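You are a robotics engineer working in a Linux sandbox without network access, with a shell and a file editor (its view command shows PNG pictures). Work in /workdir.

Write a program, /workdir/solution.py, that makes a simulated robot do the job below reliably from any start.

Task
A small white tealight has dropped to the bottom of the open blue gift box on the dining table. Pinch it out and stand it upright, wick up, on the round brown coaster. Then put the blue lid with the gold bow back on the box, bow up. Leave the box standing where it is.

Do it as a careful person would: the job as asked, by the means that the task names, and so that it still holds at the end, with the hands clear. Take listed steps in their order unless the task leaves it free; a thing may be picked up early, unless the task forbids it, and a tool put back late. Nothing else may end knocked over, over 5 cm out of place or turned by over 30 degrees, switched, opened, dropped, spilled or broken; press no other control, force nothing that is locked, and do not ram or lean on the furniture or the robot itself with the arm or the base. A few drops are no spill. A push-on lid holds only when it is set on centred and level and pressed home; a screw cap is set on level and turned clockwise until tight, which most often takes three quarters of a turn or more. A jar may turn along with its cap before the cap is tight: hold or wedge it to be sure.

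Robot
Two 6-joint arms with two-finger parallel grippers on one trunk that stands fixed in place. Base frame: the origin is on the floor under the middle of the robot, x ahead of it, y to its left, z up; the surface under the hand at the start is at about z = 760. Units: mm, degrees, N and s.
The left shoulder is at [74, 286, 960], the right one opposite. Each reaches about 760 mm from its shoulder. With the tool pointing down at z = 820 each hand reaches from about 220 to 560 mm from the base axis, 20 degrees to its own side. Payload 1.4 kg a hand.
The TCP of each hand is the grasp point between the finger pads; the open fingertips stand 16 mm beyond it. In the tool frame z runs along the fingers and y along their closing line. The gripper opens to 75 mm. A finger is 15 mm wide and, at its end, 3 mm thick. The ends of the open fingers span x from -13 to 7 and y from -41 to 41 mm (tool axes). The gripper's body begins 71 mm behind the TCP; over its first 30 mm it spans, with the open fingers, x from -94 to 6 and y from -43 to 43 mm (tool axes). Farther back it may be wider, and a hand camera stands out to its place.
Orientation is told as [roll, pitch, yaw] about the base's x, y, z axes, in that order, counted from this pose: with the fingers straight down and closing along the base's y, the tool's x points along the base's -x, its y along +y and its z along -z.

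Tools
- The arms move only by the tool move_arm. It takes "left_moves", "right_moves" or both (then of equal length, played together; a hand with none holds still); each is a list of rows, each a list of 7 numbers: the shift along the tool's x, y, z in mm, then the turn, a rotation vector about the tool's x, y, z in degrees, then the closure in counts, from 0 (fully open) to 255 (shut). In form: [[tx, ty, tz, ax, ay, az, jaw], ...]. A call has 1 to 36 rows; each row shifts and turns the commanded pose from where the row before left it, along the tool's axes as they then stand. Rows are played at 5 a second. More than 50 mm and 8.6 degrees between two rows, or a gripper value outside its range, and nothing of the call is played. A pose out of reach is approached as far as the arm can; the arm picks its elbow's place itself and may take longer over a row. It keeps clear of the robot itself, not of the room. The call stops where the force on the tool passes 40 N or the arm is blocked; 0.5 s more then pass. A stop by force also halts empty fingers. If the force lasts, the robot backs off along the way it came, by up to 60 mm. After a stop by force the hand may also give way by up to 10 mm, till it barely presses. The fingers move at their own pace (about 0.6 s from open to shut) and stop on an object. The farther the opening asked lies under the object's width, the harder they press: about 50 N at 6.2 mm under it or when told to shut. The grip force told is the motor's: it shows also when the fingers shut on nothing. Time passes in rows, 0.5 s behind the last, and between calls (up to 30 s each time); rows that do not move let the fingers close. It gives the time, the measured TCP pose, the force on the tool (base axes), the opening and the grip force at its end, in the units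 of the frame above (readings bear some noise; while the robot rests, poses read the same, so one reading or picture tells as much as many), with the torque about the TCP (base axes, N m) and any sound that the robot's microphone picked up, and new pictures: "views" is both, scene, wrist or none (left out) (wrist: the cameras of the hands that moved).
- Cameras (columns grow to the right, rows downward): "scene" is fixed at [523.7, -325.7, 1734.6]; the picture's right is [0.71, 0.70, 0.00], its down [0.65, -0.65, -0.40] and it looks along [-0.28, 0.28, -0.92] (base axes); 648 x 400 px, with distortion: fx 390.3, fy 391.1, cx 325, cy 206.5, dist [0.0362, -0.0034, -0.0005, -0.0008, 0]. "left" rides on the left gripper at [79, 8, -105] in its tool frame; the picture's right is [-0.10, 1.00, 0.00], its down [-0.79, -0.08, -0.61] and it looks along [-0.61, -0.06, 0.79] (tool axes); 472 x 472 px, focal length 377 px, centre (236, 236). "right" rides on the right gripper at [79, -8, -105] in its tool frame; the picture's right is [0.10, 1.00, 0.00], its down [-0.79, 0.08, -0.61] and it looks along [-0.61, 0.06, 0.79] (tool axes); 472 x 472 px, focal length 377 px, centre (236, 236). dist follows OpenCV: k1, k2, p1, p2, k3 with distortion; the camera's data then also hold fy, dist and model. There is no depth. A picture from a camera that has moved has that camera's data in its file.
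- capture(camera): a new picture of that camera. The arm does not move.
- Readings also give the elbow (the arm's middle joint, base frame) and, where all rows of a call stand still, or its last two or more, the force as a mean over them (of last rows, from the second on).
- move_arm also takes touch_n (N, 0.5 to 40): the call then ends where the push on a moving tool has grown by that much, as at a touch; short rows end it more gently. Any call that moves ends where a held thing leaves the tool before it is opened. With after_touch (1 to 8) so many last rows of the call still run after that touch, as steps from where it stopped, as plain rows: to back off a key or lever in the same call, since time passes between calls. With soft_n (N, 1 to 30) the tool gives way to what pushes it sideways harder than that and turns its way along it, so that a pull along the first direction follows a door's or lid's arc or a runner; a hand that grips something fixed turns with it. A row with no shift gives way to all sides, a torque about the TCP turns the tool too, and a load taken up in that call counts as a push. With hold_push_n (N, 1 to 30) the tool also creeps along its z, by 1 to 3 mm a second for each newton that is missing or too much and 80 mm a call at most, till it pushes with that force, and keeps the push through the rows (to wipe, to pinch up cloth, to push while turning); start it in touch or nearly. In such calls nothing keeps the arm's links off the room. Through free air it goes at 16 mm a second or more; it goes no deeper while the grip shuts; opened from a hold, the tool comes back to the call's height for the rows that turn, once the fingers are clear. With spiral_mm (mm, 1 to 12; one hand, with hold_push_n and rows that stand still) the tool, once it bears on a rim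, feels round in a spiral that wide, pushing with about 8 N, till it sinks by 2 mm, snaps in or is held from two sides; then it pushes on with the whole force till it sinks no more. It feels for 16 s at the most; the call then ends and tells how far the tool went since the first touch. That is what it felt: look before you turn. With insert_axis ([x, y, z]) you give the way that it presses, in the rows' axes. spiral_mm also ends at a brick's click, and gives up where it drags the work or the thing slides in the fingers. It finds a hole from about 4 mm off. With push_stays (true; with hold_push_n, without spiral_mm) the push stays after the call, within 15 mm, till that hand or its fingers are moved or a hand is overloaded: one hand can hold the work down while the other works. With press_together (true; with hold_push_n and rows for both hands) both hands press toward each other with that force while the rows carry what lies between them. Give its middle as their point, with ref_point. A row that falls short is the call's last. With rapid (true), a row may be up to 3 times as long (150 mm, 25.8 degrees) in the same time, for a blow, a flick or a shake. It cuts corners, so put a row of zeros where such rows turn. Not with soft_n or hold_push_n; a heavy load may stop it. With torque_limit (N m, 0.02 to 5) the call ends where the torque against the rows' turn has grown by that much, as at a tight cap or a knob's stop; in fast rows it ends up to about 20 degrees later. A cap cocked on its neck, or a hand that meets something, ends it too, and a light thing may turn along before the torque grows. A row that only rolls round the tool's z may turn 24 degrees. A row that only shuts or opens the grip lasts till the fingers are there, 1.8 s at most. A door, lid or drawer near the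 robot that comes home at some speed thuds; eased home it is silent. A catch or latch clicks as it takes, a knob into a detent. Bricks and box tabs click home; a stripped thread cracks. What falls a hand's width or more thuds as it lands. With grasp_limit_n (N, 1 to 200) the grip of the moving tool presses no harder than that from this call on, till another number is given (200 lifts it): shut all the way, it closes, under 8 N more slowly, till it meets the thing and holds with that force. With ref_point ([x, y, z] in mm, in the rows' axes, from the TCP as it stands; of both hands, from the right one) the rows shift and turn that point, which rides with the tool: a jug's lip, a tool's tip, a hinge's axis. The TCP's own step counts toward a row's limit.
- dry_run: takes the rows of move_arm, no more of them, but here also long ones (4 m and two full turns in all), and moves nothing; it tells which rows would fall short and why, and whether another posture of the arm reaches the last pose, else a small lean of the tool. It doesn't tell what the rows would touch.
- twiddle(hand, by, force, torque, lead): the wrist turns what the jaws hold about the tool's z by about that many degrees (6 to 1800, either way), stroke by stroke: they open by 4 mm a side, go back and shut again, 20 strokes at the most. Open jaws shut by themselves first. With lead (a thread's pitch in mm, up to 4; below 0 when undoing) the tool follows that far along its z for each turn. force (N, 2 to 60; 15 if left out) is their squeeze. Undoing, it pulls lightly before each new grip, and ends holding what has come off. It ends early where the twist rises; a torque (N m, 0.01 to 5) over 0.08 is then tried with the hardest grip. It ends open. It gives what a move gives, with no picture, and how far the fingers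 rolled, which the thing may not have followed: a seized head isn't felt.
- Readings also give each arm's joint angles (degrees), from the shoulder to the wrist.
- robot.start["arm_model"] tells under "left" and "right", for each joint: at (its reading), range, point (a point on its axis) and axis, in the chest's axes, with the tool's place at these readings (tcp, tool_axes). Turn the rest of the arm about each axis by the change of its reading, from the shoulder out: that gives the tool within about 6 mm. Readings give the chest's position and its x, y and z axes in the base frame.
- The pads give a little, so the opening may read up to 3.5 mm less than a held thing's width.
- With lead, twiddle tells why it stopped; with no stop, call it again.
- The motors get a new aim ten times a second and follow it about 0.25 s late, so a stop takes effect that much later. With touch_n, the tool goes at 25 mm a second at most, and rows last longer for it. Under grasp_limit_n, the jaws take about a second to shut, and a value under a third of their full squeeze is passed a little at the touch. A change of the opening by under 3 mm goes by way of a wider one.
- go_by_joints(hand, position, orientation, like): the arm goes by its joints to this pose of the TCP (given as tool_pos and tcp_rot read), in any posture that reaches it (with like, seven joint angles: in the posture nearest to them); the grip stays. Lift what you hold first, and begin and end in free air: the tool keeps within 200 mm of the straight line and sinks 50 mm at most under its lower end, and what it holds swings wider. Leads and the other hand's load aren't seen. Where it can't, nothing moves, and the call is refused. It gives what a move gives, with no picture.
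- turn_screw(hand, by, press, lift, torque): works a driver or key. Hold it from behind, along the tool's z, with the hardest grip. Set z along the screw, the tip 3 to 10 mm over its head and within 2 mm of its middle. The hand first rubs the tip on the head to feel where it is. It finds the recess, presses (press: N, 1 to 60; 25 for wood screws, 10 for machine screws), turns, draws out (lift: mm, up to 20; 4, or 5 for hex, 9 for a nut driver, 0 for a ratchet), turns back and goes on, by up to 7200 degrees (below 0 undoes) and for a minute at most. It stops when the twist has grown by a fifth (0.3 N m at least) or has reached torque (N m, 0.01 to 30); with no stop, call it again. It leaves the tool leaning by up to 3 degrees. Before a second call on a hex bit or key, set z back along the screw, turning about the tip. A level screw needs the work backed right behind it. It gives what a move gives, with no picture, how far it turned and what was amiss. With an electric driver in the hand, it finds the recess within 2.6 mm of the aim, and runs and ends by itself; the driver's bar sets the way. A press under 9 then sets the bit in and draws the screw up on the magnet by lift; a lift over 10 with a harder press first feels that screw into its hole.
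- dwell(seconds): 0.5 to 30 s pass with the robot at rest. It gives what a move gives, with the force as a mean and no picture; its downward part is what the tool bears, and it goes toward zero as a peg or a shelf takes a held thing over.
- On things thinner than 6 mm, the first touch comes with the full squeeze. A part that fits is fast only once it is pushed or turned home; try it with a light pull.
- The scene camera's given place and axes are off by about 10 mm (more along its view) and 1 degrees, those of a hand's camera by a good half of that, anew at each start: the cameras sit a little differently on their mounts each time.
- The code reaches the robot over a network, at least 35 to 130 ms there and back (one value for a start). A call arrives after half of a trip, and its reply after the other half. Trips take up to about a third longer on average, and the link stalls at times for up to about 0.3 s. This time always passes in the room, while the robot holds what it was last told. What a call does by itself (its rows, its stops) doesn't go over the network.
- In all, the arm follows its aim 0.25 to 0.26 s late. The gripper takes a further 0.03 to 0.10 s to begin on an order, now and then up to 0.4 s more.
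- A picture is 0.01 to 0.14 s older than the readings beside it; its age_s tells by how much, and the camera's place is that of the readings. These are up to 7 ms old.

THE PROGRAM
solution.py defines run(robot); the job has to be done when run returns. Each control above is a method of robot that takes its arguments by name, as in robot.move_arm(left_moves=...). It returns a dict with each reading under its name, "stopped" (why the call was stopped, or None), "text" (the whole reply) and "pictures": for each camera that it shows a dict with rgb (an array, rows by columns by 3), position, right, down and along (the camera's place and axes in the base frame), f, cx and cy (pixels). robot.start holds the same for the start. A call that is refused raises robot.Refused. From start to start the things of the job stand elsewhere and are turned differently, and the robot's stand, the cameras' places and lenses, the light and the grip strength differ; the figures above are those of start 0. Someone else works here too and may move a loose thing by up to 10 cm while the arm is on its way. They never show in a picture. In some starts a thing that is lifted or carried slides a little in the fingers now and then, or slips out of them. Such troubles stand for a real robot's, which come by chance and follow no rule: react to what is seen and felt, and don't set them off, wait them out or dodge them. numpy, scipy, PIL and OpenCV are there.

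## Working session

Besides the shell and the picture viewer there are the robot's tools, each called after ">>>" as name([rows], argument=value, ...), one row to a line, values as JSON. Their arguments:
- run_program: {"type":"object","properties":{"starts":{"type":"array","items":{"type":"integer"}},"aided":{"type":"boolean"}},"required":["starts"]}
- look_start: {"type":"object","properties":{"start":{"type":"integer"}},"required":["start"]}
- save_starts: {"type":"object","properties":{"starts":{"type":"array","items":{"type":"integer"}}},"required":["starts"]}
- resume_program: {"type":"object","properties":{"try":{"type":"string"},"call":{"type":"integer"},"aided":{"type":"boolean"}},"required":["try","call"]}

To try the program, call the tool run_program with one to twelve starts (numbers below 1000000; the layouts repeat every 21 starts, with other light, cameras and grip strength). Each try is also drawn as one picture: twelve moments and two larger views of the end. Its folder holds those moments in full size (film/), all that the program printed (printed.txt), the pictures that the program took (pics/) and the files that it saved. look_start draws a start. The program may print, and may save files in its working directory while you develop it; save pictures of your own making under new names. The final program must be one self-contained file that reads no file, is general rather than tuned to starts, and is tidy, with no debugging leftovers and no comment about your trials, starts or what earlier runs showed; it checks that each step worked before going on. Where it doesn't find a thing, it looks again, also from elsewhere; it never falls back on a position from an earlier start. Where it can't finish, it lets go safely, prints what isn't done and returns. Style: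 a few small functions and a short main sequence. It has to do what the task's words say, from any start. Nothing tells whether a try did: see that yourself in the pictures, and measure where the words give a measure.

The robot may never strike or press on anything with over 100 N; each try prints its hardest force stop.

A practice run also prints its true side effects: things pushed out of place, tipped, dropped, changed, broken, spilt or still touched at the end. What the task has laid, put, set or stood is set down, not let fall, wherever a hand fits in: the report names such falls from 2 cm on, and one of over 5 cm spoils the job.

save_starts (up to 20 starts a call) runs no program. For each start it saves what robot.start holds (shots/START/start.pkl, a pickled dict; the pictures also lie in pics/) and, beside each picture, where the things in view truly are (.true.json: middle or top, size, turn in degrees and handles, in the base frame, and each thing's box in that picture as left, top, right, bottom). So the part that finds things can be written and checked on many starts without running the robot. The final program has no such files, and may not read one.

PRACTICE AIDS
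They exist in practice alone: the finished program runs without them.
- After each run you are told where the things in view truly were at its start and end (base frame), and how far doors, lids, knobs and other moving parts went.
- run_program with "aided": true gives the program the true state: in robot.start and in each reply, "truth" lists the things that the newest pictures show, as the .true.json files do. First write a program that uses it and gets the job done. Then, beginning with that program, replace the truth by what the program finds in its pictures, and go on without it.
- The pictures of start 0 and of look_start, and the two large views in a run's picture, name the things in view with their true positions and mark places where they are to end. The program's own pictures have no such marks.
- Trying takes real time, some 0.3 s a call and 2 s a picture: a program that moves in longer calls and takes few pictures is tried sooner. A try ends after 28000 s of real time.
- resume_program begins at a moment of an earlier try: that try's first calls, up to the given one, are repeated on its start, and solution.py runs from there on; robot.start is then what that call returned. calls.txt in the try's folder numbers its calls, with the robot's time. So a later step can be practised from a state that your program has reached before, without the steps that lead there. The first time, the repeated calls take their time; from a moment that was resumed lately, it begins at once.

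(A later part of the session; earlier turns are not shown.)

View /workdir/dev/w.png

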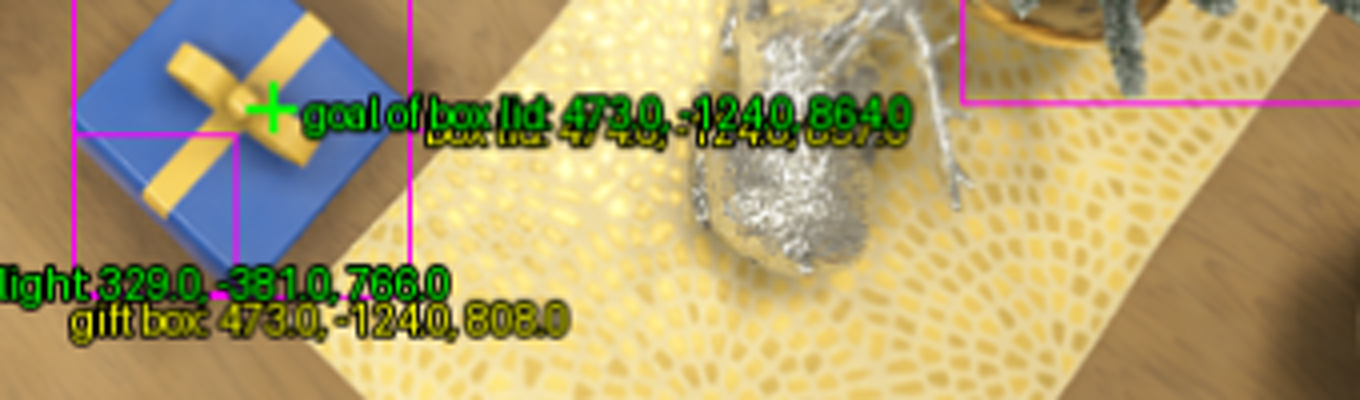

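```bash
cd /workdir && cat build.sh && wc -l src/* dev/debug.py && cat src/a_geo.py src/b_vis.py src/c_disc.py
```

```text
#!/bin/sh
cd /workdir
if [ "$1" = final ]; then cat src/*.py > solution.py; else cat src/*.py dev/debug.py > solution.py; fi
python -c "import solution" && wc -l solution.py
   89 src/a_geo.py
  181 src/b_vis.py
   42 src/c_disc.py
  237 src/d_arm.py
  352 src/e_job.py
   66 dev/debug.py
  967 total
"""Lift the tealight out of the gift box, stand it on the coaster and put the lid on the box.

Poses are 4x4 matrices in the base frame; lengths are in mm and angles in degrees.
"""
from itertools import product

import cv2
import numpy as np
from numpy.lib.stride_tricks import sliding_window_view
from numpy.linalg import inv, norm
from scipy.ndimage import map_coordinates
from scipy.spatial.transform import Rotation

TABLE = 760.0
BOX_HALF, BOX_HEIGHT, BOX_FLOOR = 64.5, 97.0, 4.0
LID_HALF, LID_SKIRT, LID_SEAT, RIBBON_HALF = 69.2, 29.7, 70.5, 9.2
LIGHT_RADIUS, LIGHT_HEIGHT, WAX_HEIGHT = 19.0, 17.0, 14.5
COASTER_RADIUS, COASTER_HEIGHT = 50.0, 6.0
X, Y, Z = np.eye(3)
DOWN = np.diag([-1.0, 1.0, -1.0])


# ---------------------------------------------------------------- geometry

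def frame(position=(0, 0, 0), rotation=np.eye(3)):
    pose = np.tile(np.eye(4), (*rotation.shape[:-2], 1, 1))
    pose[..., :3, :3], pose[..., :3, 3] = rotation, position
    return pose


def twist(vector):
    """The pose for a shift (three numbers) and a rotation vector (three more)."""
    return frame(vector[:3], Rotation.from_rotvec(np.array(vector[3:], float), degrees=True).as_matrix())


def untwist(pose):
    return np.r_[pose[:3, 3], Rotation.from_matrix(pose[:3, :3]).as_rotvec(degrees=True)]


def up(height):
    return frame(height * Z)


def spin(angle):
    return twist([0, 0, 0, 0, 0, angle])


def apply(pose, points):
    return np.asarray(points, float) @ pose[..., :3, :3].swapaxes(-1, -2) + (
        pose[:3, 3] if pose.ndim == 2 else pose[:, None, :3, 3])


def heading(pose):
    return np.degrees(np.arctan2(-pose[0, 1], pose[1, 1]))


def standing(pose):
    """The nearest pose that stands level on the table."""
    return frame([*pose[:2, 3], TABLE]) @ spin(heading(pose))


def aim(position, yaw, tilt, lean=0):
    """Hand poses: fingers down, tilted forward by `tilt` and sideways by `lean`, heading `yaw`."""
    angles = np.stack(np.broadcast_arrays(yaw, lean, -tilt), -1)
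    return frame(position, Rotation.from_euler('ZXY', angles, degrees=True).as_matrix() @ DOWN)


def tilt_of(hand):
    return np.degrees(np.arctan2(-hand[2, 0], -hand[2, 2]))


def slope_of(thing):
    return np.degrees(np.arccos(min(thing[2, 2], 1)))


def line(*corners, count=8):
    return np.vstack([np.linspace(a, b, count) for a, b in zip(corners, corners[1:])])


def hand_outline(opening):
    """Points on the outer edges of the +y half of the hand, in the tool frame: finger, then body."""
    h = opening / 2
    finger = np.vstack([
        line((6, h + 3, 16), (6, h + 8, -10), (6, h + 14, -26), (6, h + 26, -52), (6, h + 26, -68)),
        line((-7, h + 3, 16), (-26, h + 7, -5), (-60, h + 18, -42), (-94, h + 26, -54), (-94, h + 26, -68)),
        line((6, h + 26, -52), (-94, h + 26, -54), count=14)])
    body = line((-94, 43, -101), (-94, 43, -71), (6, 43, -71), (6, 43, -85), (-20, 25, -90), (-20, 25, -150))
    return finger, body


# ---------------------------------------------------------------- pictures

class View:
    """A picture with its camera's pose. Pixels that show the camera's own hand are NaN."""

    def __init__(self, picture):
        axes = np.array([picture[key] for key in ('right', 'down', 'along')]).T
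        self.pose = frame(picture['position'], Rotation.from_matrix(axes).as_matrix())
        self.focal = np.array([picture['f'], picture.get('fy', picture['f'])])
        self.centre = np.array([picture['cx'], picture['cy']]) - 0.5
        self.distortion = picture.get('dist', np.zeros(5))
        self.rgb = picture['rgb'].astype(np.float32)

    def pixels(self, points):
        local = apply(inv(self.pose), points)
        x, y = np.moveaxis(local[..., :2] / np.maximum(local[..., 2:], 1), -1, 0)
        k1, k2, p1, p2, k3 = self.distortion
        r = np.minimum(x * x + y * y, 3)
        gain = 1 + r * (k1 + r * (k2 + r * k3))
        return self.centre + self.focal * np.stack([x * gain + 2 * p1 * x * y + p2 * (r + 2 * x * x),
                                                    y * gain + 2 * p2 * x * y + p1 * (r + 2 * y * y)], -1)

    def covered(self, points, border=0):
        """The pixels covered by the convex body with these corners."""
        hull = cv2.convexHull(self.pixels(points).round().astype(np.int32))
        mask = cv2.fillConvexPoly(np.zeros(self.rgb.shape[:2], np.uint8), hull, 1)
        return cv2.dilate(mask, np.ones((2 * border + 1,) * 2)) > 0

    def blueness(self):
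        return self.rgb[..., 2] - self.rgb[..., 0]

    def brightness(self, channel):
        return np.log(self.rgb[..., channel] + 8)

    def hue(self):
        """0 for wood, gold and cork, about 0.45 for white and 1.2 for blue, whatever the colour cast."""
        hue = cv2.blur(self.brightness(2) - self.brightness(0), (3, 3))
        return hue - np.nanpercentile(hue, 20)


def sample(image, pixels):
    return map_coordinates(image, [pixels[..., 1], pixels[..., 0]], order=1, cval=np.nan)


def scan(view, image, middle, span, step, pattern):
    """Slide a level pattern of points over a grid round `middle`; give the grid and what each point sees."""
    shifts = np.round(pattern[..., :2] / step).astype(int)
    pad = abs(shifts).max()
    nx, ny = (np.ones(2) * span / step).astype(int) + pad
    grid = middle + step * np.moveaxis(np.mgrid[-nx:nx + 1, -ny:ny + 1, :1][..., 0], 0, -1)
    inner = grid[pad:-pad, pad:-pad]
    windows = sliding_window_view(sample(image, view.pixels(grid)), inner.shape[:2])
    return inner.reshape(-1, 3), windows[shifts[..., 0] + pad, shifts[..., 1] + pad].reshape(*shifts.shape[:-1], -1)


# ---------------------------------------------------------------- box and lid

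def edge(start, end, outward, radius=0, count=14, trim=0.04):
    """Rows of point, direction, side of less contrast and rounding along a straight edge."""
    run = np.subtract(end, start)
    points = start + np.linspace(trim, 1 - trim, count)[:, None] * run
    return np.c_[points, np.tile(np.r_[run / norm(run), outward, radius], (count, 1))]


SIDES = [(X, Y), (Y, -X), (-X, -Y), (-Y, X)]


def box_edges(eye):
    """The box's edges that show from `eye`, in its own frame."""
    w, top, edges = BOX_HALF, BOX_HEIGHT * Z, []
    for out, along in SIDES:
        if eye @ out > w:
            edges.append(edge(w * (out - along), w * (out + along), -Z))
            edges.append(edge((w - 0.5) * (out - along) + top, (w - 0.5) * (out + along) + top, Z - out))
        else:
            edges.append(edge(w * (out - along) + top, w * (out + along) + top, out + Z * (eye @ out < w - 150)))
        if (eye @ out > w) != (eye @ along > w):
            edges.append(edge(w * (out + along), w * (out + along) + top, out + along, count=10))
    return np.vstack(edges)


def covered_box_edges(eye):
    edges = box_edges(eye)
    return edges[edges[:, 2] < LID_SEAT]


def lid_edges(eye):
    """The lid's edges that show from `eye`. Its ribbon runs along its y, the bow's loops along its x."""
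    w, top, rounding, corner, edges = LID_HALF, LID_SKIRT * Z, 2.5, 5.9, []
    for out, along in SIDES:
        near, ribbon = eye @ out > w, out[1] != 0
        for way in (along, -along):
            a, b = way * (w - 6), way * (RIBBON_HALF + 3) * ribbon
            rim = w * out if near else (w - rounding) * out + top - rounding * Z
            edges.append(edge(rim + a, rim + b, out - Z if near else out + Z, rounding * (not near), count=7))
            hem = RIBBON_HALF * way
            if ribbon:
                edges.append(edge(hem + (w - 3) * out + top + Z / 2, hem + 25 * out + top + Z / 2, -way, count=5))
            if ribbon and near:
                foot = hem + (w + 0.5) * out
                edges.append(edge(foot, foot + top - 3 * Z, -way, count=3, trim=0.15))
        if near != (eye @ along > w):
            foot = (w - corner) * (out + along)
            edges.append(edge(foot, foot + top - 3 * Z, out + along, corner, count=4, trim=0.15))
    return np.vstack(edges)


def edge_offsets(image, pixels, normals, reach):
    """How far along each normal the image falls off most steeply; NaN where it does not; what is in sight."""
    steps = np.arange(-reach - 1.5, reach + 1.6, 0.5)
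    across = np.arange(-2, 3)[:, None] * (normals[:, ::-1] * [1, -1])[:, None, None]
    profile = sample(image, pixels[:, None, None] + steps[:, None, None] * normals[:, None, None] + across).mean(2)
    fall = (profile[:, :-4] + profile[:, 1:-3] - profile[:, 3:-1] - profile[:, 4:]) / 3
    before, here, after, steps = fall[:, :-2], fall[:, 1:-1], fall[:, 2:], steps[3:-3]
    peaks = np.where((here >= before) & (here > after) & (here > 10), here * np.exp(-0.5 * (steps / reach) ** 2), 0)
    best = np.arange(len(pixels)), peaks.argmax(1)
    offsets = steps[best[1]] + 0.25 * ((before - after) / np.minimum(before - 2 * here + after, -1e-6))[best]
    return np.where(peaks[best] > 0, offsets, np.nan), np.isfinite(here[:, len(steps) // 2])


def fit(view, pose, model, image=None, spread=(30, 5), reaches=(20, 14, 8, 5, 3, 2, 2)):
    """Move `pose` till the model's edges lie on the picture's. Gives the share of edges met, and the pose."""
    image = view.blueness() if image is None else image
    first, prior = pose, np.repeat(spread, 3) ** -2.0
    for reach in reaches:
        eye = (inv(pose) @ view.pose)[:3, 3]
        points, along, outward, radius = np.split(model(eye), [3, 6, 9], 1)
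        aside = np.cross(along, points - eye)
        aside *= np.sign((aside * outward).sum(1, keepdims=True)) / norm(aside, axis=1, keepdims=True)
        points = points + radius * aside
        pixels, ahead, beside = view.pixels(apply(pose, [points, points + along, points + aside]))
        normals = (ahead - pixels)[:, ::-1] * [1, -1]
        normals *= np.sign((normals * (beside - pixels)).sum(1, keepdims=True))
        normals /= norm(normals, axis=1, keepdims=True) + 1e-9
        offsets, in_sight = edge_offsets(image, pixels, normals, reach)

        def shifts(candidate):
            return ((view.pixels(apply(candidate, points)) - pixels) * normals).sum(1)

        slopes = np.stack([shifts(pose @ twist(0.01 * unit)) / 0.01 for unit in np.eye(6)], 1)
        scale = max(reach / 4, 0.4)
        for _ in range(4):
            misses = np.nan_to_num(shifts(pose) - offsets, nan=1e3)
            weighted = slopes.T / (scale + misses ** 2 / scale) ** 2
            pull = weighted @ misses + prior * untwist(inv(first) @ pose)
            pose = pose @ twist(-np.linalg.solve(weighted @ slopes + np.diag(prior), pull))
    return np.sum(abs(misses) < 1) / max(in_sight.sum(), 0.7 * len(misses)), pose


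def track(view, guesses, model, slack=10, least=0.5):
    """The pose of a model that is within about `slack` of one of the guesses, or None."""
    share, pose = max((fit(view, frame(slack * way) @ guess, model)
                       for guess in guesses for way in (0 * X, X, -X, Y, -Y)), key=lambda result: result[0])
    return pose if share > least else None


def find_square(view, colour, middle, span, half, height):
    """The pose of the foot of a thing whose top shows as a square of `colour`, or None."""
    inside = np.array([[x, y, 0] for x, y in product([-0.82, -0.55, -0.3, 0.3, 0.55, 0.82], repeat=2)])
    outside = np.array([1.18 * out + t * along for out, along in SIDES for t in np.linspace(-1, 1, 9)])
    peaks = []
    for yaw in range(-45, 45, 9):
        spots, seen = scan(view, colour, middle + height * Z, span, 5, apply(spin(yaw), [inside, outside]) * half)
        scores = np.subtract(*np.nan_to_num(seen, nan=0.3).mean(1))
        peaks.append((scores.max(), yaw, *spots[scores.argmax()]))
    score, yaw, *top = max(peaks)
    return frame(top - height * Z) @ spin(yaw) if score > 0.4 else None


def find_box(view, middle, span):
    pale = np.clip(2 - abs(view.hue() - 0.52) / 0.17, 0, 1)
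    guess = find_square(view, pale, middle, span, BOX_HALF, BOX_HEIGHT)
    return None if guess is None else track(view, [guess], box_edges, 7)


def find_lid(view, middle, span):
    blue = np.clip((view.hue() - 0.7) / 0.25, 0, 1)
    guess = find_square(view, blue, middle, span, LID_HALF, LID_SKIRT)
    return None if guess is None else track(view, [guess, guess @ spin(90)], lid_edges, 7)


# ---------------------------------------------------------------- coaster and tealight

def circle(radius, count=32):
    angles = np.linspace(0, 2 * np.pi, count, endpoint=False)
    return radius * np.c_[np.cos(angles), np.sin(angles), 0 * angles]


def find_disc(view, image, middle, span, height, radii, contrast):
    """The pose of the foot of a thing whose top is evenly bright at two radii and darker at the third, or None."""
    step = 1 if np.max(span) < 70 else 2.5
    pattern = np.array([circle(radius) for radius in radii])
    spots, (core, rim, beyond) = scan(view, image, middle + height * Z, span, step, pattern)
    falls = np.clip((rim - beyond - abs(core - rim)) / contrast, -1, 1)
    scores = np.nansum(falls, 0) / np.maximum(np.isfinite(falls).sum(0), 0.7 * len(falls))
    peak = (scores >= scores.max() - 0.05) & (norm(spots - spots[scores.argmax()], axis=1) < 4 * step)
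    return frame(spots[peak].mean(0) - height * Z) if scores.max() > 0.67 else None


def find_coaster(view, middle, span):
    grain = 2 * view.focal[0] / norm(view.pose[:3, 3] - middle)
    cork = cv2.GaussianBlur(view.brightness(0) + view.brightness(1), (0, 0), grain)
    cork[view.hue() > 0.3] = np.nan
    return find_disc(view, cork, middle, span, COASTER_HEIGHT, (36, 44, 56), 0.2)


def find_light(view, middle, span):
    wax = cv2.GaussianBlur(view.brightness(2), (0, 0), 0.7)
    return find_disc(view, wax, middle, span, WAX_HEIGHT, (9, 15, 20.5), 0.12)


def find_light_in(view, box):
    rim = [(BOX_HALF - 2) * (out + along) + BOX_HEIGHT * Z for out, along in SIDES]
    view.rgb[~view.covered(apply(box, rim))] = np.nan
    return find_light(view, apply(box, BOX_FLOOR * Z), 60)


def shows_wick(view, light):
    wax = [sample(view.brightness(1), view.pixels(apply(light, circle(radius) + WAX_HEIGHT * Z)))
           for radius in (1, 2, 3, 4, 5, 6, 13)]
    return np.min(wax[:-1]) < np.median(wax[-1]) - 0.35
```

```bash
cd /workdir && cat src/d_arm.py
```

```text
# ---------------------------------------------------------------- arms

class Setback(Exception):
    """A step did not work out."""


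def need(value, trouble):
    if value is None or np.ndim(value) == 0 and not value:
        raise Setback(trouble)
    return value


class Linkage:
    """One arm's kinematics: a turning base, three pitch joints, a wrist yaw and a roll."""

    def __init__(self, start, name):
        model, chest = start['arm_model'][name], np.array(start['chest position'])
        points, axes = np.array(model['point']) + chest, np.array(model['axis'])
        wrist = points[5] + axes[5] * ((points[6] - points[5]) @ axes[5])
        self.side, self.base = -axes[0, 2], np.r_[points[0, :2], points[1, 2]]
        links = np.diff([self.base, points[1], points[3], points[4], wrist], axis=0)
        self.lengths = norm(links, axis=1)
        self.wrist = np.array(model['tool_axes']) @ (wrist - model['tcp'] - chest)
        self.bend = model['at'][3] - np.degrees(np.arccos(links[1] @ links[2] / self.lengths[1:3].prod()))
        self.limits = np.delete(model['range'], 2, 0)

    def solve(self, poses):
        """Joint angles for the poses, and roughly how many mm they are from being out of reach."""
        offset, upper, fore, hand = self.lengths
        x, y, z = np.moveaxis(poses[..., :3, 3] + poses[..., :3, :3] @ self.wrist - self.base, -1, 0)
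        swing = np.arctan2(y, x)
        cos, sin = np.cos(swing)[..., None], np.sin(swing)[..., None]
        ahead = cos * poses[..., 0, :] + sin * poses[..., 1, :]
        across = cos * poses[..., 1, :] - sin * poses[..., 0, :]
        pitch = np.arctan2(ahead[..., 2], poses[..., 2, 2]) % (2 * np.pi)
        r, z = np.hypot(x, y) - offset - hand * np.sin(pitch), z - hand * np.cos(pitch)
        elbow = np.arccos(np.clip((r * r + z * z - upper ** 2 - fore ** 2) / (2 * upper * fore), -1, 1))
        shoulder = np.arctan2(r, z) - np.arctan2(fore * np.sin(elbow), upper + fore * np.cos(elbow))
        angles = np.degrees(np.stack([
            -self.side * swing, shoulder, elbow, pitch - shoulder - elbow, self.side * np.arcsin(across[..., 2]),
            -self.side * np.arctan2(across[..., 0], across[..., 1])], -1)) + [0, 0, self.bend, -self.bend, 90, 0]
        room = np.minimum(angles - self.limits[:, 0], self.limits[:, 1] - angles).min(-1)
        return angles, np.minimum(upper + fore - np.hypot(r, z), 2 * room)

    def forward(self, angles):
        swing, shoulder, elbow, pitch, yaw, roll = angles
        slopes = np.radians([90, shoulder, shoulder + elbow - self.bend, shoulder + elbow + pitch])
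        wrist = self.lengths @ np.c_[np.sin(slopes), 0 * slopes, np.cos(slopes)]
        hand = Rotation.from_euler('YXZ', [shoulder + elbow + pitch, self.side * (90 - yaw), -self.side * roll], True)
        return frame(self.base) @ spin(-self.side * swing) @ frame(wrist, hand.as_matrix()) @ frame(-self.wrist)


FINGER_EDGES = np.vstack([
    edge(np.multiply(a, [1, side, 1]), np.multiply(b, [1, side, 1]), side * outward * Y, count=count, trim=0.15)
    for side in (1, -1) for a, b, outward, count in [
        ((5, 37.5, 16), (-6.2, 37.5, 16), -1, 4), ((-6.2, 37.5, 16), (-25.8, 37.95, -5.2), -1, 10),
        ((5, 40.4, 16.5), (4.9, 45.3, -10.35), 1, 10), ((4.9, 45.3, -10.35), (5, 51.7, -26), 1, 8)]])
CAMERA_ROD = np.vstack([line((-10, y, -121), (80, y, -121), (80, y, -104), count=16) for y in (-12, 12)])
JOINT_PLAY = np.array([0.2, 0.48, 0.4, 0.32, 0.28, 0.22])
JOINT_SAG = np.array([0, -0.05, 0.25, -0.1, 0, 0])
OPEN, SAFE_HEIGHT = 75, TABLE + 150


def clearance(poses, opening, box):
    """How far the hand keeps from the box's walls in each pose, be it inside the box or beside it."""
    local, half = inv(box) @ poses, np.vstack(hand_outline(opening))
    hand, rod = apply(local, np.vstack([half, half * [1, -1, 1]])), apply(local, CAMERA_ROD)
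    inside = np.sign(BOX_HALF - abs(local[:, :2, 3]).max(1, keepdims=True))
    hand_gap = np.maximum(inside * (BOX_HALF - abs(hand[..., :2]).max(2)) - 1.5, hand[..., 2] - BOX_HEIGHT)
    rod_gap = np.maximum(abs(BOX_HALF - abs(rod[..., :2]).max(2)) - 4, rod[..., 2] - BOX_HEIGHT)
    return np.minimum(hand_gap.min(1), rod_gap.min(1))


class Arm:
    """An arm whose readings are corrected by what its camera sees."""

    def __init__(self, robot, name):
        self.robot, self.name, self.reply = robot, name, robot.start
        self.linkage = Linkage(robot.start, name)
        self.turn_error, self.shift_error = np.eye(3), np.zeros(3)
        self.command, self.opening, self.source = self.reading(), OPEN, None
        view = View(robot.start['pictures'][name])
        self.mount = self.given_mount = inv(self.reading()) @ view.pose
        self.mount_share = 0
        self.calibrate(view)

    def reading(self):
        turn = Rotation.from_euler('xyz', self.reply[self.name + '_tcp_rot'], degrees=True)
        return frame(self.reply[self.name + '_tool_pos'], turn.as_matrix() @ DOWN)

    def width(self):
        return self.reply[self.name + '_grip_width']

    def corrected(self, poses, sign=1):
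        """True poses for poses as read, or with sign -1 the other way round. The error pivots on the wrist."""
        result = np.array(poses)
        result[..., :3, :3] = (self.turn_error if sign > 0 else self.turn_error.T) @ poses[..., :3, :3]
        result[..., :3, 3] += sign * self.shift_error + (poses - result)[..., :3, :3] @ self.linkage.wrist
        return result

    def pose(self):
        return self.corrected(self.reading())

    def margin(self, poses):
        return self.linkage.solve(self.corrected(poses, -1))[1]

    def correct(self, seen, true):
        """Correct the readings, given that a thing seen or held at `seen` really is at `true`."""
        real, read = true @ inv(seen) @ self.pose(), self.reading()
        self.turn_error = real[:3, :3] @ read[:3, :3].T
        self.shift_error = apply(real, self.linkage.wrist) - apply(read, self.linkage.wrist)
        return true

    def calibrate(self, view):
        """Find how the camera sits on the hand from the outline of the open fingers."""
        dark = view.rgb.min(2) - 2 * view.rgb.max(2)
        lens = self.given_mount[:3, 3]
        edges, view.pose = FINGER_EDGES - np.r_[lens, np.zeros(7)], self.given_mount
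        for shift in (0 * Z, 7 * Z, -7 * Z, 14 * Z, -14 * Z, 5 * Y, -5 * Y, 5 * X, -5 * X):
            if self.mount_share < 0.95:
                share, pose = fit(view, frame(lens + shift), lambda eye: edges, dark, (8, 0.6))
                if share > self.mount_share:
                    self.mount_share, self.mount = share, frame(lens) @ inv(pose) @ self.given_mount

    def look(self):
        view = View(self.robot.capture(camera=self.name)['pictures'][self.name])
        hand = self.corrected(view.pose @ inv(self.given_mount))
        if self.opening == OPEN:
            self.calibrate(view)
        view.pose = hand @ self.mount
        finger = hand_outline(self.width())[0]
        finger = np.vstack([finger, finger * [1, 0, 1] + self.width() / 2 * Y])
        for side in (1, -1):
            view.rgb[view.covered(apply(hand, finger * [1, side, 1]), 3)] = np.nan
        return view

    def play(self, steps):
        jaw = round(255 * (1 - self.opening / OPEN))
        self.reply = self.robot.move_arm(**{self.name + '_moves': [[*map(float, step), jaw] for step in steps]})
        if self.reply['stopped'] or 'out of reach' in self.reply['text']:
            self.command = self.reading()
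        need(not self.reply['stopped'], f"the {self.name} arm stopped: {self.reply['stopped']}")

    def grip(self, opening):
        self.opening = opening
        self.play([np.zeros(6)])

    def send(self, command, pace):
        """Command a straight move in rows of at most `pace` mm."""
        shift, turn = np.split(untwist(inv(self.command) @ command), 2)
        count = int(np.clip(np.ceil(max(norm(shift) / pace, norm(turn) / min(8, pace / 3))), 1, 36))
        self.command = command
        self.play([np.r_[Rotation.from_rotvec(-turn * row / count, degrees=True).apply(shift), turn] / count
                   for row in range(count)])

    def move(self, target, pace=35, settle=0):
        """Go straight to `target`, leading each joint by its friction. Gives how far off the hand ended."""
        goal, now = self.corrected(target, -1), self.reading()
        back = untwist(inv(goal) @ now)
        back *= 25 / max(25, norm(back[:3]), 3 * norm(back[3:]))
        (wanted, before, present, aimed), margins = self.linkage.solve(
            np.array([goal, goal @ twist(back), now, self.command]))
        need(margins[0] > -3, f'the {self.name} arm does not reach')
        lead, last = aimed - present, wanted - before
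        lead += (np.sign(last) * JOINT_PLAY - JOINT_SAG - lead) * np.minimum(1, abs(last) / 0.4)
        self.send(self.linkage.forward(wanted + lead) if margins[0] > 5 else goal, pace)
        for _ in range(settle):
            miss = self.reading()[:3, 3] - goal[:3, 3]
            if 1.5 < norm(miss) < 8:
                self.send(frame(-miss) @ self.command, pace)
        return self.reading()[:3, 3] - goal[:3, 3]

    def rise(self, height=SAFE_HEIGHT):
        lack = height - self.pose()[2, 3]
        if lack > 15:
            self.send(up(lack) @ self.command, 25)

    def travel(self, target):
        """Go to a pose low over the table by way of a safe height."""
        self.rise()
        self.move(up(max(SAFE_HEIGHT - target[2, 3], 0)) @ target)
        if target[2, 3] < SAFE_HEIGHT:
            self.move(target, 25)

    def take(self, narrowest, widest):
        self.source = self.pose(), self.opening
        self.grip(0)
        need(narrowest < self.width() < widest, 'the fingers missed')

    def holds(self):
        return self.opening == 0 and self.width() > 5

    def release(self):
        self.grip(self.source[1])

    def retreat(self):
        """Put back whatever the hand holds, and get clear."""
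        if self.holds():
            if norm(self.pose()[:2, 3] - self.source[0][:2, 3]) > 10:
                self.travel(up(60) @ self.source[0])
            self.move(self.source[0], 12)
            self.release()
        self.park()

    def park(self):
        rest = aim([300, 330 * self.linkage.side, TABLE + 200], 0, 15)
        if norm(self.reading()[:3, 3] - rest[:3, 3]) > 20:
            self.rise(SAFE_HEIGHT + 20)
            self.opening = OPEN
            self.move(self.corrected(rest))

    def bearing(self, point):
        x, y = point[:2] - self.linkage.base[:2]
        return np.degrees(np.arctan2(y, x))

    def watch(self, point, yaw=None, tilt=12, distance=290):
        """Take a picture of `point` from as near that yaw and tilt as the arm reaches."""
        yaw, off_axis = self.bearing(point) if yaw is None else yaw, np.radians(20)
        sight = self.given_mount[:3, 3] * [1, 0, 1] + distance * (np.cos(off_axis) * Z - np.sin(off_axis) * X)
        changes = np.array(list(product(range(-90, 91, 15), range(-20, 36, 4), range(-20, 21, 5))))
        poses = aim(point, *(changes + [yaw, tilt, 0]).T) @ frame(-sight)
        poses[:, 2, 3] = np.maximum(poses[:, 2, 3], SAFE_HEIGHT - 10)
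        costs = norm(changes * [0.5, 1, 1], axis=1) + 1000 * (self.margin(poses) < 10)
        self.rise()
        self.move(poses[costs.argmin()])
        return self.look()

    def choose(self, poses, costs, box, opening, room, shifts=()):
        """The best score and pose of those that are in reach and `room` clear of the box, also when shifted."""
        path = [frame(shift) @ poses for shift in (0 * Z, 110 * Z, *shifts)]
        gaps = np.min([clearance(each, opening, box) for each in path], 0)
        margins = np.min([self.margin(each) for each in path], 0)
        scores = np.minimum(gaps, room + 4) + np.minimum(margins, 40) / 8 - costs
        scores[(gaps < room) | (margins < 6)] = -np.inf
        return scores.max(), poses[scores.argmax()] if np.isfinite(scores.max()) else None
```

```bash
cd /workdir && cat src/e_job.py dev/debug.py
```

```text
# ---------------------------------------------------------------- the table

class Table:
    """What is known of the table, in a frame that both arms share by looking at the box."""

    def __init__(self, robot):
        self.robot, self.arms = robot, (Arm(robot, 'left'), Arm(robot, 'right'))
        self.box, self.scene_error = None, np.eye(4)

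    def other(self, arm):
        return self.arms[arm is self.arms[0]]

    def overview(self):
        for arm in self.arms:
            arm.park()
        view = View(self.robot.capture(camera='scene')['pictures']['scene'])
        view.pose = self.scene_error @ view.pose
        return view

    def search(self, finder, name):
        """Find a thing anywhere on the table: from above, else with each hand's camera."""
        found = finder(self.overview(), np.array([480, 0, TABLE]), (260, 600))
        for across, arm in product((250, 50, 450), self.arms):
            if found is None:
                spot = np.array([470, across * arm.linkage.side, TABLE])
                found = finder(arm.watch(spot, tilt=20, distance=380), spot, 220)
                arm.park()
        return need(found, f'the {name} is not in sight')

    def survey(self):
        """Find the box, and set both arms' readings and the scene camera right by it."""
        rough = standing(self.search(find_box, 'box'))
        self.box, middle = None, rough[:3, 3]
        for arm in sorted(self.arms, key=lambda arm: norm(arm.linkage.base - middle)):
            seen = need(find_box(arm.watch(middle + 50 * Z), middle, 150), 'the box is not where it was')
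            if self.box is None:
                self.box, middle = standing(seen), standing(seen)[:3, 3]
            arm.correct(seen @ spin(90 * round((heading(self.box) - heading(seen)) / 90)), self.box)
            arm.park()
        self.scene_error = frame(middle - rough[:3, 3]) @ self.scene_error

    def look_into_box(self, arm, yaw):
        """Renew the box's pose; give the tealight's pose in the box's frame, or None."""
        view = arm.watch(apply(self.box, 50 * Z), yaw, 10, 230)
        seen = need(track(view, [self.box], box_edges), 'the box is not where it was')
        self.box = arm.correct(seen, standing(seen))
        view.pose = inv(seen) @ view.pose
        return find_light_in(view, np.eye(4))


# ---------------------------------------------------------------- the tealight

PINCH_OPENING, DRAG_OPENING = 48, 8


def pinches(light, yaws, tilts, leans=(0,)):
    """Hand poses with the fingers on either side of the tealight, and their yaws, tilts and leans."""
    yaw, tilt, lean = np.array(list(product(yaws, tilts, leans))).T
    return aim(apply(light, 10 * Z), yaw, tilt, lean) @ frame((2, 0, -12)), yaw, tilt, lean


def plan_placing(arm, coaster, box, held_tilt):
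    top, tilts = coaster @ up(COASTER_HEIGHT - 2), held_tilt + np.arange(0, 13, 3)
    poses, yaw, tilt, _ = pinches(top, range(-120, 121, 10), tilts)
    return arm.choose(poses, tilt - held_tilt + abs(yaw - arm.bearing(top[:3, 3])) / 100, box, PINCH_OPENING + 6, 12)


def plan_pinch(arm, light, coaster, box, yaws):
    tilts = [tilt for tilt in range(-5, 46, 5) if plan_placing(arm, coaster, box, tilt)[0] > 10] or [45]
    poses, yaw, tilt, lean = pinches(light, yaws, tilts, (-8, 0, 8))
    return arm.choose(poses, abs(tilt - 25) / 10 + abs(lean) / 4 + abs(yaw) / 200, box, PINCH_OPENING, 6.5)


def plan_drag(arm, light, box, yaws):
    """A pose with the fingertips on the tealight's top, and the shift that draws it to the box's middle."""
    pull = (box - light)[:3, 3] * [0.85, 0.85, 0]
    yaw, tilt, lean = np.array(list(product(yaws, range(-10, 46, 5), range(-20, 21, 5)))).T
    top = apply(light, LIGHT_HEIGHT * Z) + 4 * pull / norm(pull)
    poses = aim(top, yaw, tilt, lean) @ frame((-3, 0, -16))
    return arm.choose(poses, (abs(tilt - 15) + abs(lean)) / 10, box, DRAG_OPENING, 4, [0.7 * pull])[1], pull


def locate_light(table, arm):
    """The tealight's pose: in the box, seen from several sides if need be, or else on the table."""
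    for yaw in (0, 55, -55):
        light = table.look_into_box(arm, heading(table.box) + yaw)
        if light is not None:
            return table.box @ light
    view = table.overview()
    seen = track(view, [table.box], box_edges)
    light = None if seen is None else find_light_in(view, seen)
    return table.search(find_light, 'tealight') if light is None else table.box @ inv(seen) @ light


def drag_light(arm, pose, pull):
    """Draw the tealight out of a corner with the fingertips on its top."""
    arm.opening = DRAG_OPENING
    arm.travel(up(25) @ pose)
    arm.move(up(4) @ pose, 8)
    arm.send(frame(4 * pull / norm(pull) - 10 * Z) @ arm.command, 5)
    arm.send(frame(pull) @ arm.command, 5)
    arm.rise()


def pinch_light(arm, pose):
    """Whether the tealight was where it had been seen and is now lifted."""
    arm.opening = PINCH_OPENING
    arm.travel(up(95) @ pose)
    arm.move(up(22) @ pose, 20, settle=2)
    if arm.move(pose, 8)[2] < 8:
        arm.take(-1, OPEN)
    if arm.holds() and not 33 < arm.width() < 41:
        arm.release()
    arm.rise()
    return arm.holds()


def fetch_light(table, arm, coaster):
    for _ in range(6):
        arm.opening = OPEN
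        light, yaws = locate_light(table, arm), heading(table.box) + np.arange(-135, 136, 15)
        pose = plan_pinch(arm, light, coaster, table.box, yaws)[1]
        pose = plan_drag(arm, light, table.box, yaws)[0] if pose is None else pose
        yaws, light = [heading(need(pose, 'the tealight is out of reach'))], inv(table.box) @ light
        closer = table.look_into_box(arm, yaws[0])
        light = table.box @ (light if closer is None else closer)
        pose = plan_pinch(arm, light, coaster, table.box, yaws)[1]
        if pose is None:
            pose, pull = plan_drag(arm, light, table.box, yaws)
            if pose is not None:
                drag_light(arm, pose, pull)
        elif pinch_light(arm, pose):
            return
    raise Setback('the tealight was not caught')


def place_light(arm, coaster, box):
    tilt = tilt_of(arm.source[0])

    def plan():
        return need(plan_placing(arm, coaster, box, tilt)[1], 'the coaster is out of reach')

    view = arm.watch(coaster[:3, 3], heading(plan()), tilt)
    coaster = need(find_coaster(view, coaster[:3, 3], 150), 'the coaster is not where it was')
    for _ in range(3):
        arm.travel(up(50) @ plan())
        before, coaster = coaster, need(find_coaster(arm.look(), coaster[:3, 3], 130), 'the coaster has gone')
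        if norm(coaster - before) < 25:
            break
    pose = plan()
    arm.move(up(15) @ pose, 15, settle=1)
    need(arm.holds(), 'the tealight slipped out')
    arm.move(pose, 6)
    arm.grip(PINCH_OPENING + 6)
    arm.rise()
    return coaster


def light_stands(arm, coaster):
    arm.opening = OPEN
    view = arm.watch(coaster[:3, 3], distance=230)
    coaster = find_coaster(view, coaster[:3, 3], 65)
    light = None if coaster is None else find_light(view, apply(coaster, COASTER_HEIGHT * Z), 30)
    return light is not None and norm((light - coaster)[:2, 3]) < 22 and shows_wick(view, light)


def stand_light(table):
    coaster, middle = table.search(find_coaster, 'coaster'), table.box @ up(BOX_FLOOR)
    arm = max(table.arms, key=lambda arm: plan_pinch(arm, middle, coaster, table.box, range(-90, 91, 15))[0]
              + plan_placing(arm, coaster, table.box, 30)[0])
    fetch_light(table, arm, coaster)
    coaster = place_light(arm, coaster, table.box)
    need(light_stands(arm, coaster), 'the tealight does not stand on the coaster')


# ---------------------------------------------------------------- the lid

KNOT_OPENING, LID_CORNER = 45, 66
KNOT_TILTS = np.tile(np.arange(20, 46, 5), 2)
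KNOT_GRIPS = aim((LID_SKIRT + 12) * Z, np.repeat([0, 180], 6), KNOT_TILTS) @ frame((3, 0, -9))


def grip_margins(arm, lid, box, lift):
    """For each grip on the bow's knot, how well the arm reaches the lid there and `lift` above."""
    poses = lid @ KNOT_GRIPS
    margins = np.minimum(arm.margin(poses), arm.margin(up(lift) @ poses))
    return np.where(clearance(poses, KNOT_OPENING, box) > 10, np.minimum(margins, 40), -100)


def plan_seating(table, lid):
    """The best (margin, arm, grip, lid's goal) for taking the lid straight onto the box."""
    plans = []
    for arm, quarter in product(table.arms, (0, 90, 180, 270)):
        goal = table.box @ up(LID_SEAT) @ spin(quarter)
        margins = np.minimum(grip_margins(arm, lid, table.box, 130), grip_margins(arm, goal, table.box, 60))
        plans += [(margin - abs(tilt - 25) / 4, arm, grip, goal)
                  for margin, tilt, grip in zip(margins, KNOT_TILTS, KNOT_GRIPS)
                  if heading(goal @ grip) * arm.linkage.side < 25]
    return max(plans, key=lambda plan: plan[0])


def plan_lid(table, lid):
    """Straight onto the box if an arm can do that, or else first turned on the table so that one can."""
    plans = [plan_seating(table, lid)]
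    if plans[0][0] < 5:
        away = (lid - table.box)[:3, 3] * [1, 1, 0]
        place = table.box[:3, 3] + away * max(1, 200 / norm(away))
        for arm, yaw in product(table.arms, range(0, 360, 15)):
            goal = frame(place) @ spin(yaw)
            margins = np.minimum(grip_margins(arm, lid, table.box, 130), grip_margins(arm, goal, table.box, 130))
            margins = margins - abs(KNOT_TILTS - 25) / 4 - abs((yaw - heading(lid) + 180) % 360 - 180) / 30
            score = min(margins.max(), plan_seating(table, goal)[0]) - 5
            plans.append((score, arm, KNOT_GRIPS[margins.argmax()], goal))
    return max(plans, key=lambda plan: plan[0])[1:]


def level_on_lid(arm, seen):
    """The lid's pose; where it lies flat on the table, the arm's readings are set right by it."""
    need(seen, 'the lid is not where it was')
    return arm.correct(seen, standing(seen)) if slope_of(seen) < 5 and seen[2, 3] < TABLE + 15 else seen


def lid_in_hand(arm, held):
    """The lid's pose in the tool frame, which is about `held` unless it has slid."""
    need(arm.holds(), 'the lid slipped out')
    guesses = [arm.pose() @ twist([0, 0, 0, 0, swing, 0]) @ held for swing in (0, -12, 12)]
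    return inv(arm.pose()) @ need(track(arm.look(), guesses, lid_edges, 6), 'the lid hangs askew')


def take_lid(arm, lid, grip):
    view = arm.watch(apply(lid, LID_SKIRT * Z), heading(lid @ grip), 20, 240)
    lid = level_on_lid(arm, track(view, [lid], lid_edges))
    arm.travel(up(35) @ lid @ grip)
    lid = level_on_lid(arm, track(arm.look(), [lid], lid_edges))
    arm.opening = KNOT_OPENING
    arm.move(lid @ grip, 12, settle=2)
    lid = need(track(arm.look(), [lid], lid_edges), 'the lid is not where it was')
    if norm((lid @ grip - arm.pose())[:3, 3]) > 3:
        arm.move(lid @ grip, 6, settle=2)
    arm.take(10, 21)
    arm.send(up(30) @ arm.command, 10)
    arm.rise(SAFE_HEIGHT + 30)
    return lid_in_hand(arm, inv(grip))


def lay_lid(arm, held, goal):
    arm.move(up(130) @ goal @ inv(held), 20)
    arm.move(up(20) @ goal @ inv(lid_in_hand(arm, held)), 20)
    arm.move(up(-2) @ goal @ inv(lid_in_hand(arm, held)), 8)
    arm.release()
    arm.rise()


def lid_on_box(observer, box, guesses):
    """The lid's pose in the box's frame, as the other hand's camera sees both."""
    view = observer.look()
    seen = need(track(view, [box], covered_box_edges), 'the box is not where it was')
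    observer.correct(seen, box)
    view.pose = inv(seen) @ view.pose
    return need(track(view, guesses, lid_edges, least=0.35), 'the lid is not in sight')


def hook_lid(arm, observer, held, box, goal):
    """Hook one corner of the tilted lid over the box's corner, draw it tight and level it. Whether it went on."""
    corner = np.sign(apply(inv(box), arm.linkage.base)) * [1, 1, 0]
    quarter, drawn = spin(heading(inv(box) @ goal)), np.zeros(3)

    def hand(slope, outward, depth):
        hinge = corner * (LID_CORNER + outward) - drawn * corner + (BOX_HEIGHT - depth) * Z
        lid = twist(np.r_[hinge, slope * np.cross(Z, corner) / norm(corner)]) @ frame(-LID_CORNER * corner)
        return box @ lid @ quarter @ inv(held)

    def measure():
        lid = lid_on_box(observer, box, [inv(box) @ arm.pose() @ held])
        arm.correct(arm.pose() @ held, box @ lid)
        hinge = apply(lid @ inv(quarter), LID_CORNER * corner)
        return (hinge * corner - LID_CORNER) * abs(corner), BOX_HEIGHT - hinge[2], BOX_HEIGHT - lid[2, 3]

    measure()
    arm.move(hand(9, 6, -12), 15)
    measure()
    arm.move(hand(9, 6, 9), 8, settle=1)
    if measure()[1] < 4:
        return False
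    for _ in range(4):
        arm.move(hand(9, -3, 10), 5)
        gaps = measure()[0]
        if gaps.max() < 0.3:
            break
        drawn += np.where(gaps > 0.3, gaps + 1, 0)
    arm.move(hand(0, -4, 14), 5)
    return measure()[2] > 6


def seat_lid(arm, observer, held, box, goal):
    hover = up(60) @ goal
    arm.move(hover @ inv(held), 20)
    side = observer.linkage.side
    observer.watch(apply(box, 36 * Z), side * min(-55, side * heading(goal @ inv(held)) - 55), 43, 370)
    for _ in range(4):
        held = lid_in_hand(arm, held)
        if hook_lid(arm, observer, held, box, goal):
            break
        arm.move(hover @ inv(held), 10)
    else:
        raise Setback('the lid does not go on')
    arm.move(up(-4) @ goal @ inv(held), 5, settle=1)
    arm.release()
    arm.rise(SAFE_HEIGHT + 50)
    lid = lid_on_box(observer, box, [inv(box) @ up(height) @ goal for height in (0, 13, 26)])
    need(lid[2, 3] < LID_SEAT + 4 and slope_of(lid) < 3, 'the lid sits askew')


def shut_box(table):
    for _ in range(3):
        lid = standing(table.search(find_lid, 'lid'))
        arm = plan_lid(table, lid)[0]
        lid = level_on_lid(arm, find_lid(arm.watch(apply(lid, LID_SKIRT * Z)), lid[:3, 3], 150))
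        arm, grip, goal = plan_lid(table, lid)
        table.other(arm).park()
        held = take_lid(arm, lid, grip)
        if goal[2, 3] > TABLE + LID_SEAT / 2:
            return seat_lid(arm, table.other(arm), held, table.box, goal)
        lay_lid(arm, held, goal)
    raise Setback('the lid is out of reach')


# ---------------------------------------------------------------- the job

def attempt(table, step):
    """Try a step till it has worked; after each setback, put back what is held and look afresh."""
    for _ in range(6):
        try:
            for arm in table.arms:
                arm.retreat()
            table.survey()
            step(table)
            return True
        except (Setback, table.robot.Refused) as trouble:
            print('Setback:', trouble)
    return False


def run(robot):
    table = Table(robot)
    if not attempt(table, stand_light):
        print('Not done: the tealight is not on the coaster, and the lid is not on the box.')
    elif not attempt(table, shut_box):
        print('Not done: the lid is not on the box.')
    for arm in table.arms:
        arm.retreat()


# ================= development wrapper
import pickle, sys, time, traceback
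np.set_printoptions(precision=1, suppress=True, linewidth=220)
LOG=[]; _T0=time.time()
def _who(n=2):
    f=sys._getframe(n); out=[]
    while f and len(out)<3:
        if f.f_code.co_name not in ('wrapped','<genexpr>','<lambda>'): out.append(f.f_code.co_name)
        f=f.f_back
    return '<'.join(out)
def _p(T): return None if T is None else '%s y%.1f s%.1f'%(T[:3,3],heading(T),slope_of(T))
def _truth(rep,names=('tealight','box lid','gift box','coaster')):
    return ' | '.join('%s %s y%s t%s'%(x['name'][-5:],x['centre'],x['yaw'],x['tilt']) for x in rep.get('truth') or [] if x['name'] in names and 'centre' in x)
_move=Arm.move
def _m(self,target,*a,**k):
    who=_who()
    try: return _move(self,target,*a,**k)
    finally: print('  move',self.name[0],who,'t=%.0f'%self.reply['clock'],target[:3,3],'y%.0f t%.0f'%(heading(target),tilt_of(target)),'m%.0f'%self.margin(target),'miss',(self.pose()-target)[:3,3],'w',self.width())
Arm.move=_m
_play=Arm.play
def _pl(self,steps):
    try: _play(self,steps)
    finally:
        r=self.reply
        if r['stopped'] or 'out of reach' in r['text']: print('  !!',self.name,r['stopped'],[l for l in r['text'].split('\n') if 'reach' in l or 'clear' in l])
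Arm.play=_pl
_grip=Arm.grip
def _g(self,o): _grip(self,o); print('  grip',self.name[0],o,'->',self.width())
Arm.grip=_g
_look=Arm.look
def _l(self):
    v=_look(self); v.n=len(LOG); LOG.append(dict(hand=self.name,who=_who(),pose=v.pose.copy(),rgb=np.nan_to_num(v.rgb).astype(np.uint8),mask=np.isnan(v.rgb[...,0]),focal=v.focal,centre=v.centre,tool=self.pose(),width=self.width()))
    print('  look',v.n,self.name[0],_who(),'mount %.2f'%self.mount_share,_truth(self.robot.last)); return v
Arm.look=_l
_correct=Arm.correct
def _c(self,seen,true):
    r=_correct(self,seen,true); print('    correct',self.name[0],untwist(inv(true)@seen),'=>',self.shift_error,Rotation.from_matrix(self.turn_error).as_rotvec(degrees=True)); return r
Arm.correct=_c
_track=track
def track(view,guesses,model,slack=10,least=0.5):
    global fit
    f0=fit; sh=[]
    def f(*a,**k): r=f0(*a,**k); sh.append(r[0]); return r
    fit=f
    try: r=_track(view,guesses,model,slack,least)
    finally: fit=f0
    print('    track',model.__name__,'%.2f'%max(sh),_p(r)); return r
def _wrap(name,fmt):
    f=globals()[name]
    def wrapped(*a,**k):
        r=f(*a,**k); print('   ',name,fmt(r)); return r
    globals()[name]=wrapped
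_wrap('find_coaster',_p); _wrap('find_light',_p); _wrap('shows_wick',str); _wrap('lid_in_hand',lambda r:(r[:3,3],Rotation.from_matrix(r[:3,:3]).as_euler('xyz',degrees=True))); _wrap('hook_lid',str); _wrap('pinch_light',str); _wrap('drag_light',str)
_wrap('plan_lid',lambda r:(r[0].name,round(tilt_of(r[1])),_p(r[2])))
class _Spy:
    def __init__(s,r): s.r=r; s.start=r.start; s.Refused=r.Refused; s.last={}
    def __getattr__(s,n):
        def f(**k): s.last=getattr(s.r,n)(**k); return s.last
        return f
_run=run
def run(robot):
    try: _run(_Spy(robot))
    except Exception: traceback.print_exc(file=sys.stdout); raise
    finally: pickle.dump(LOG,open('log.pkl','wb')); print('real time %.0f'%(time.time()-_T0))
```

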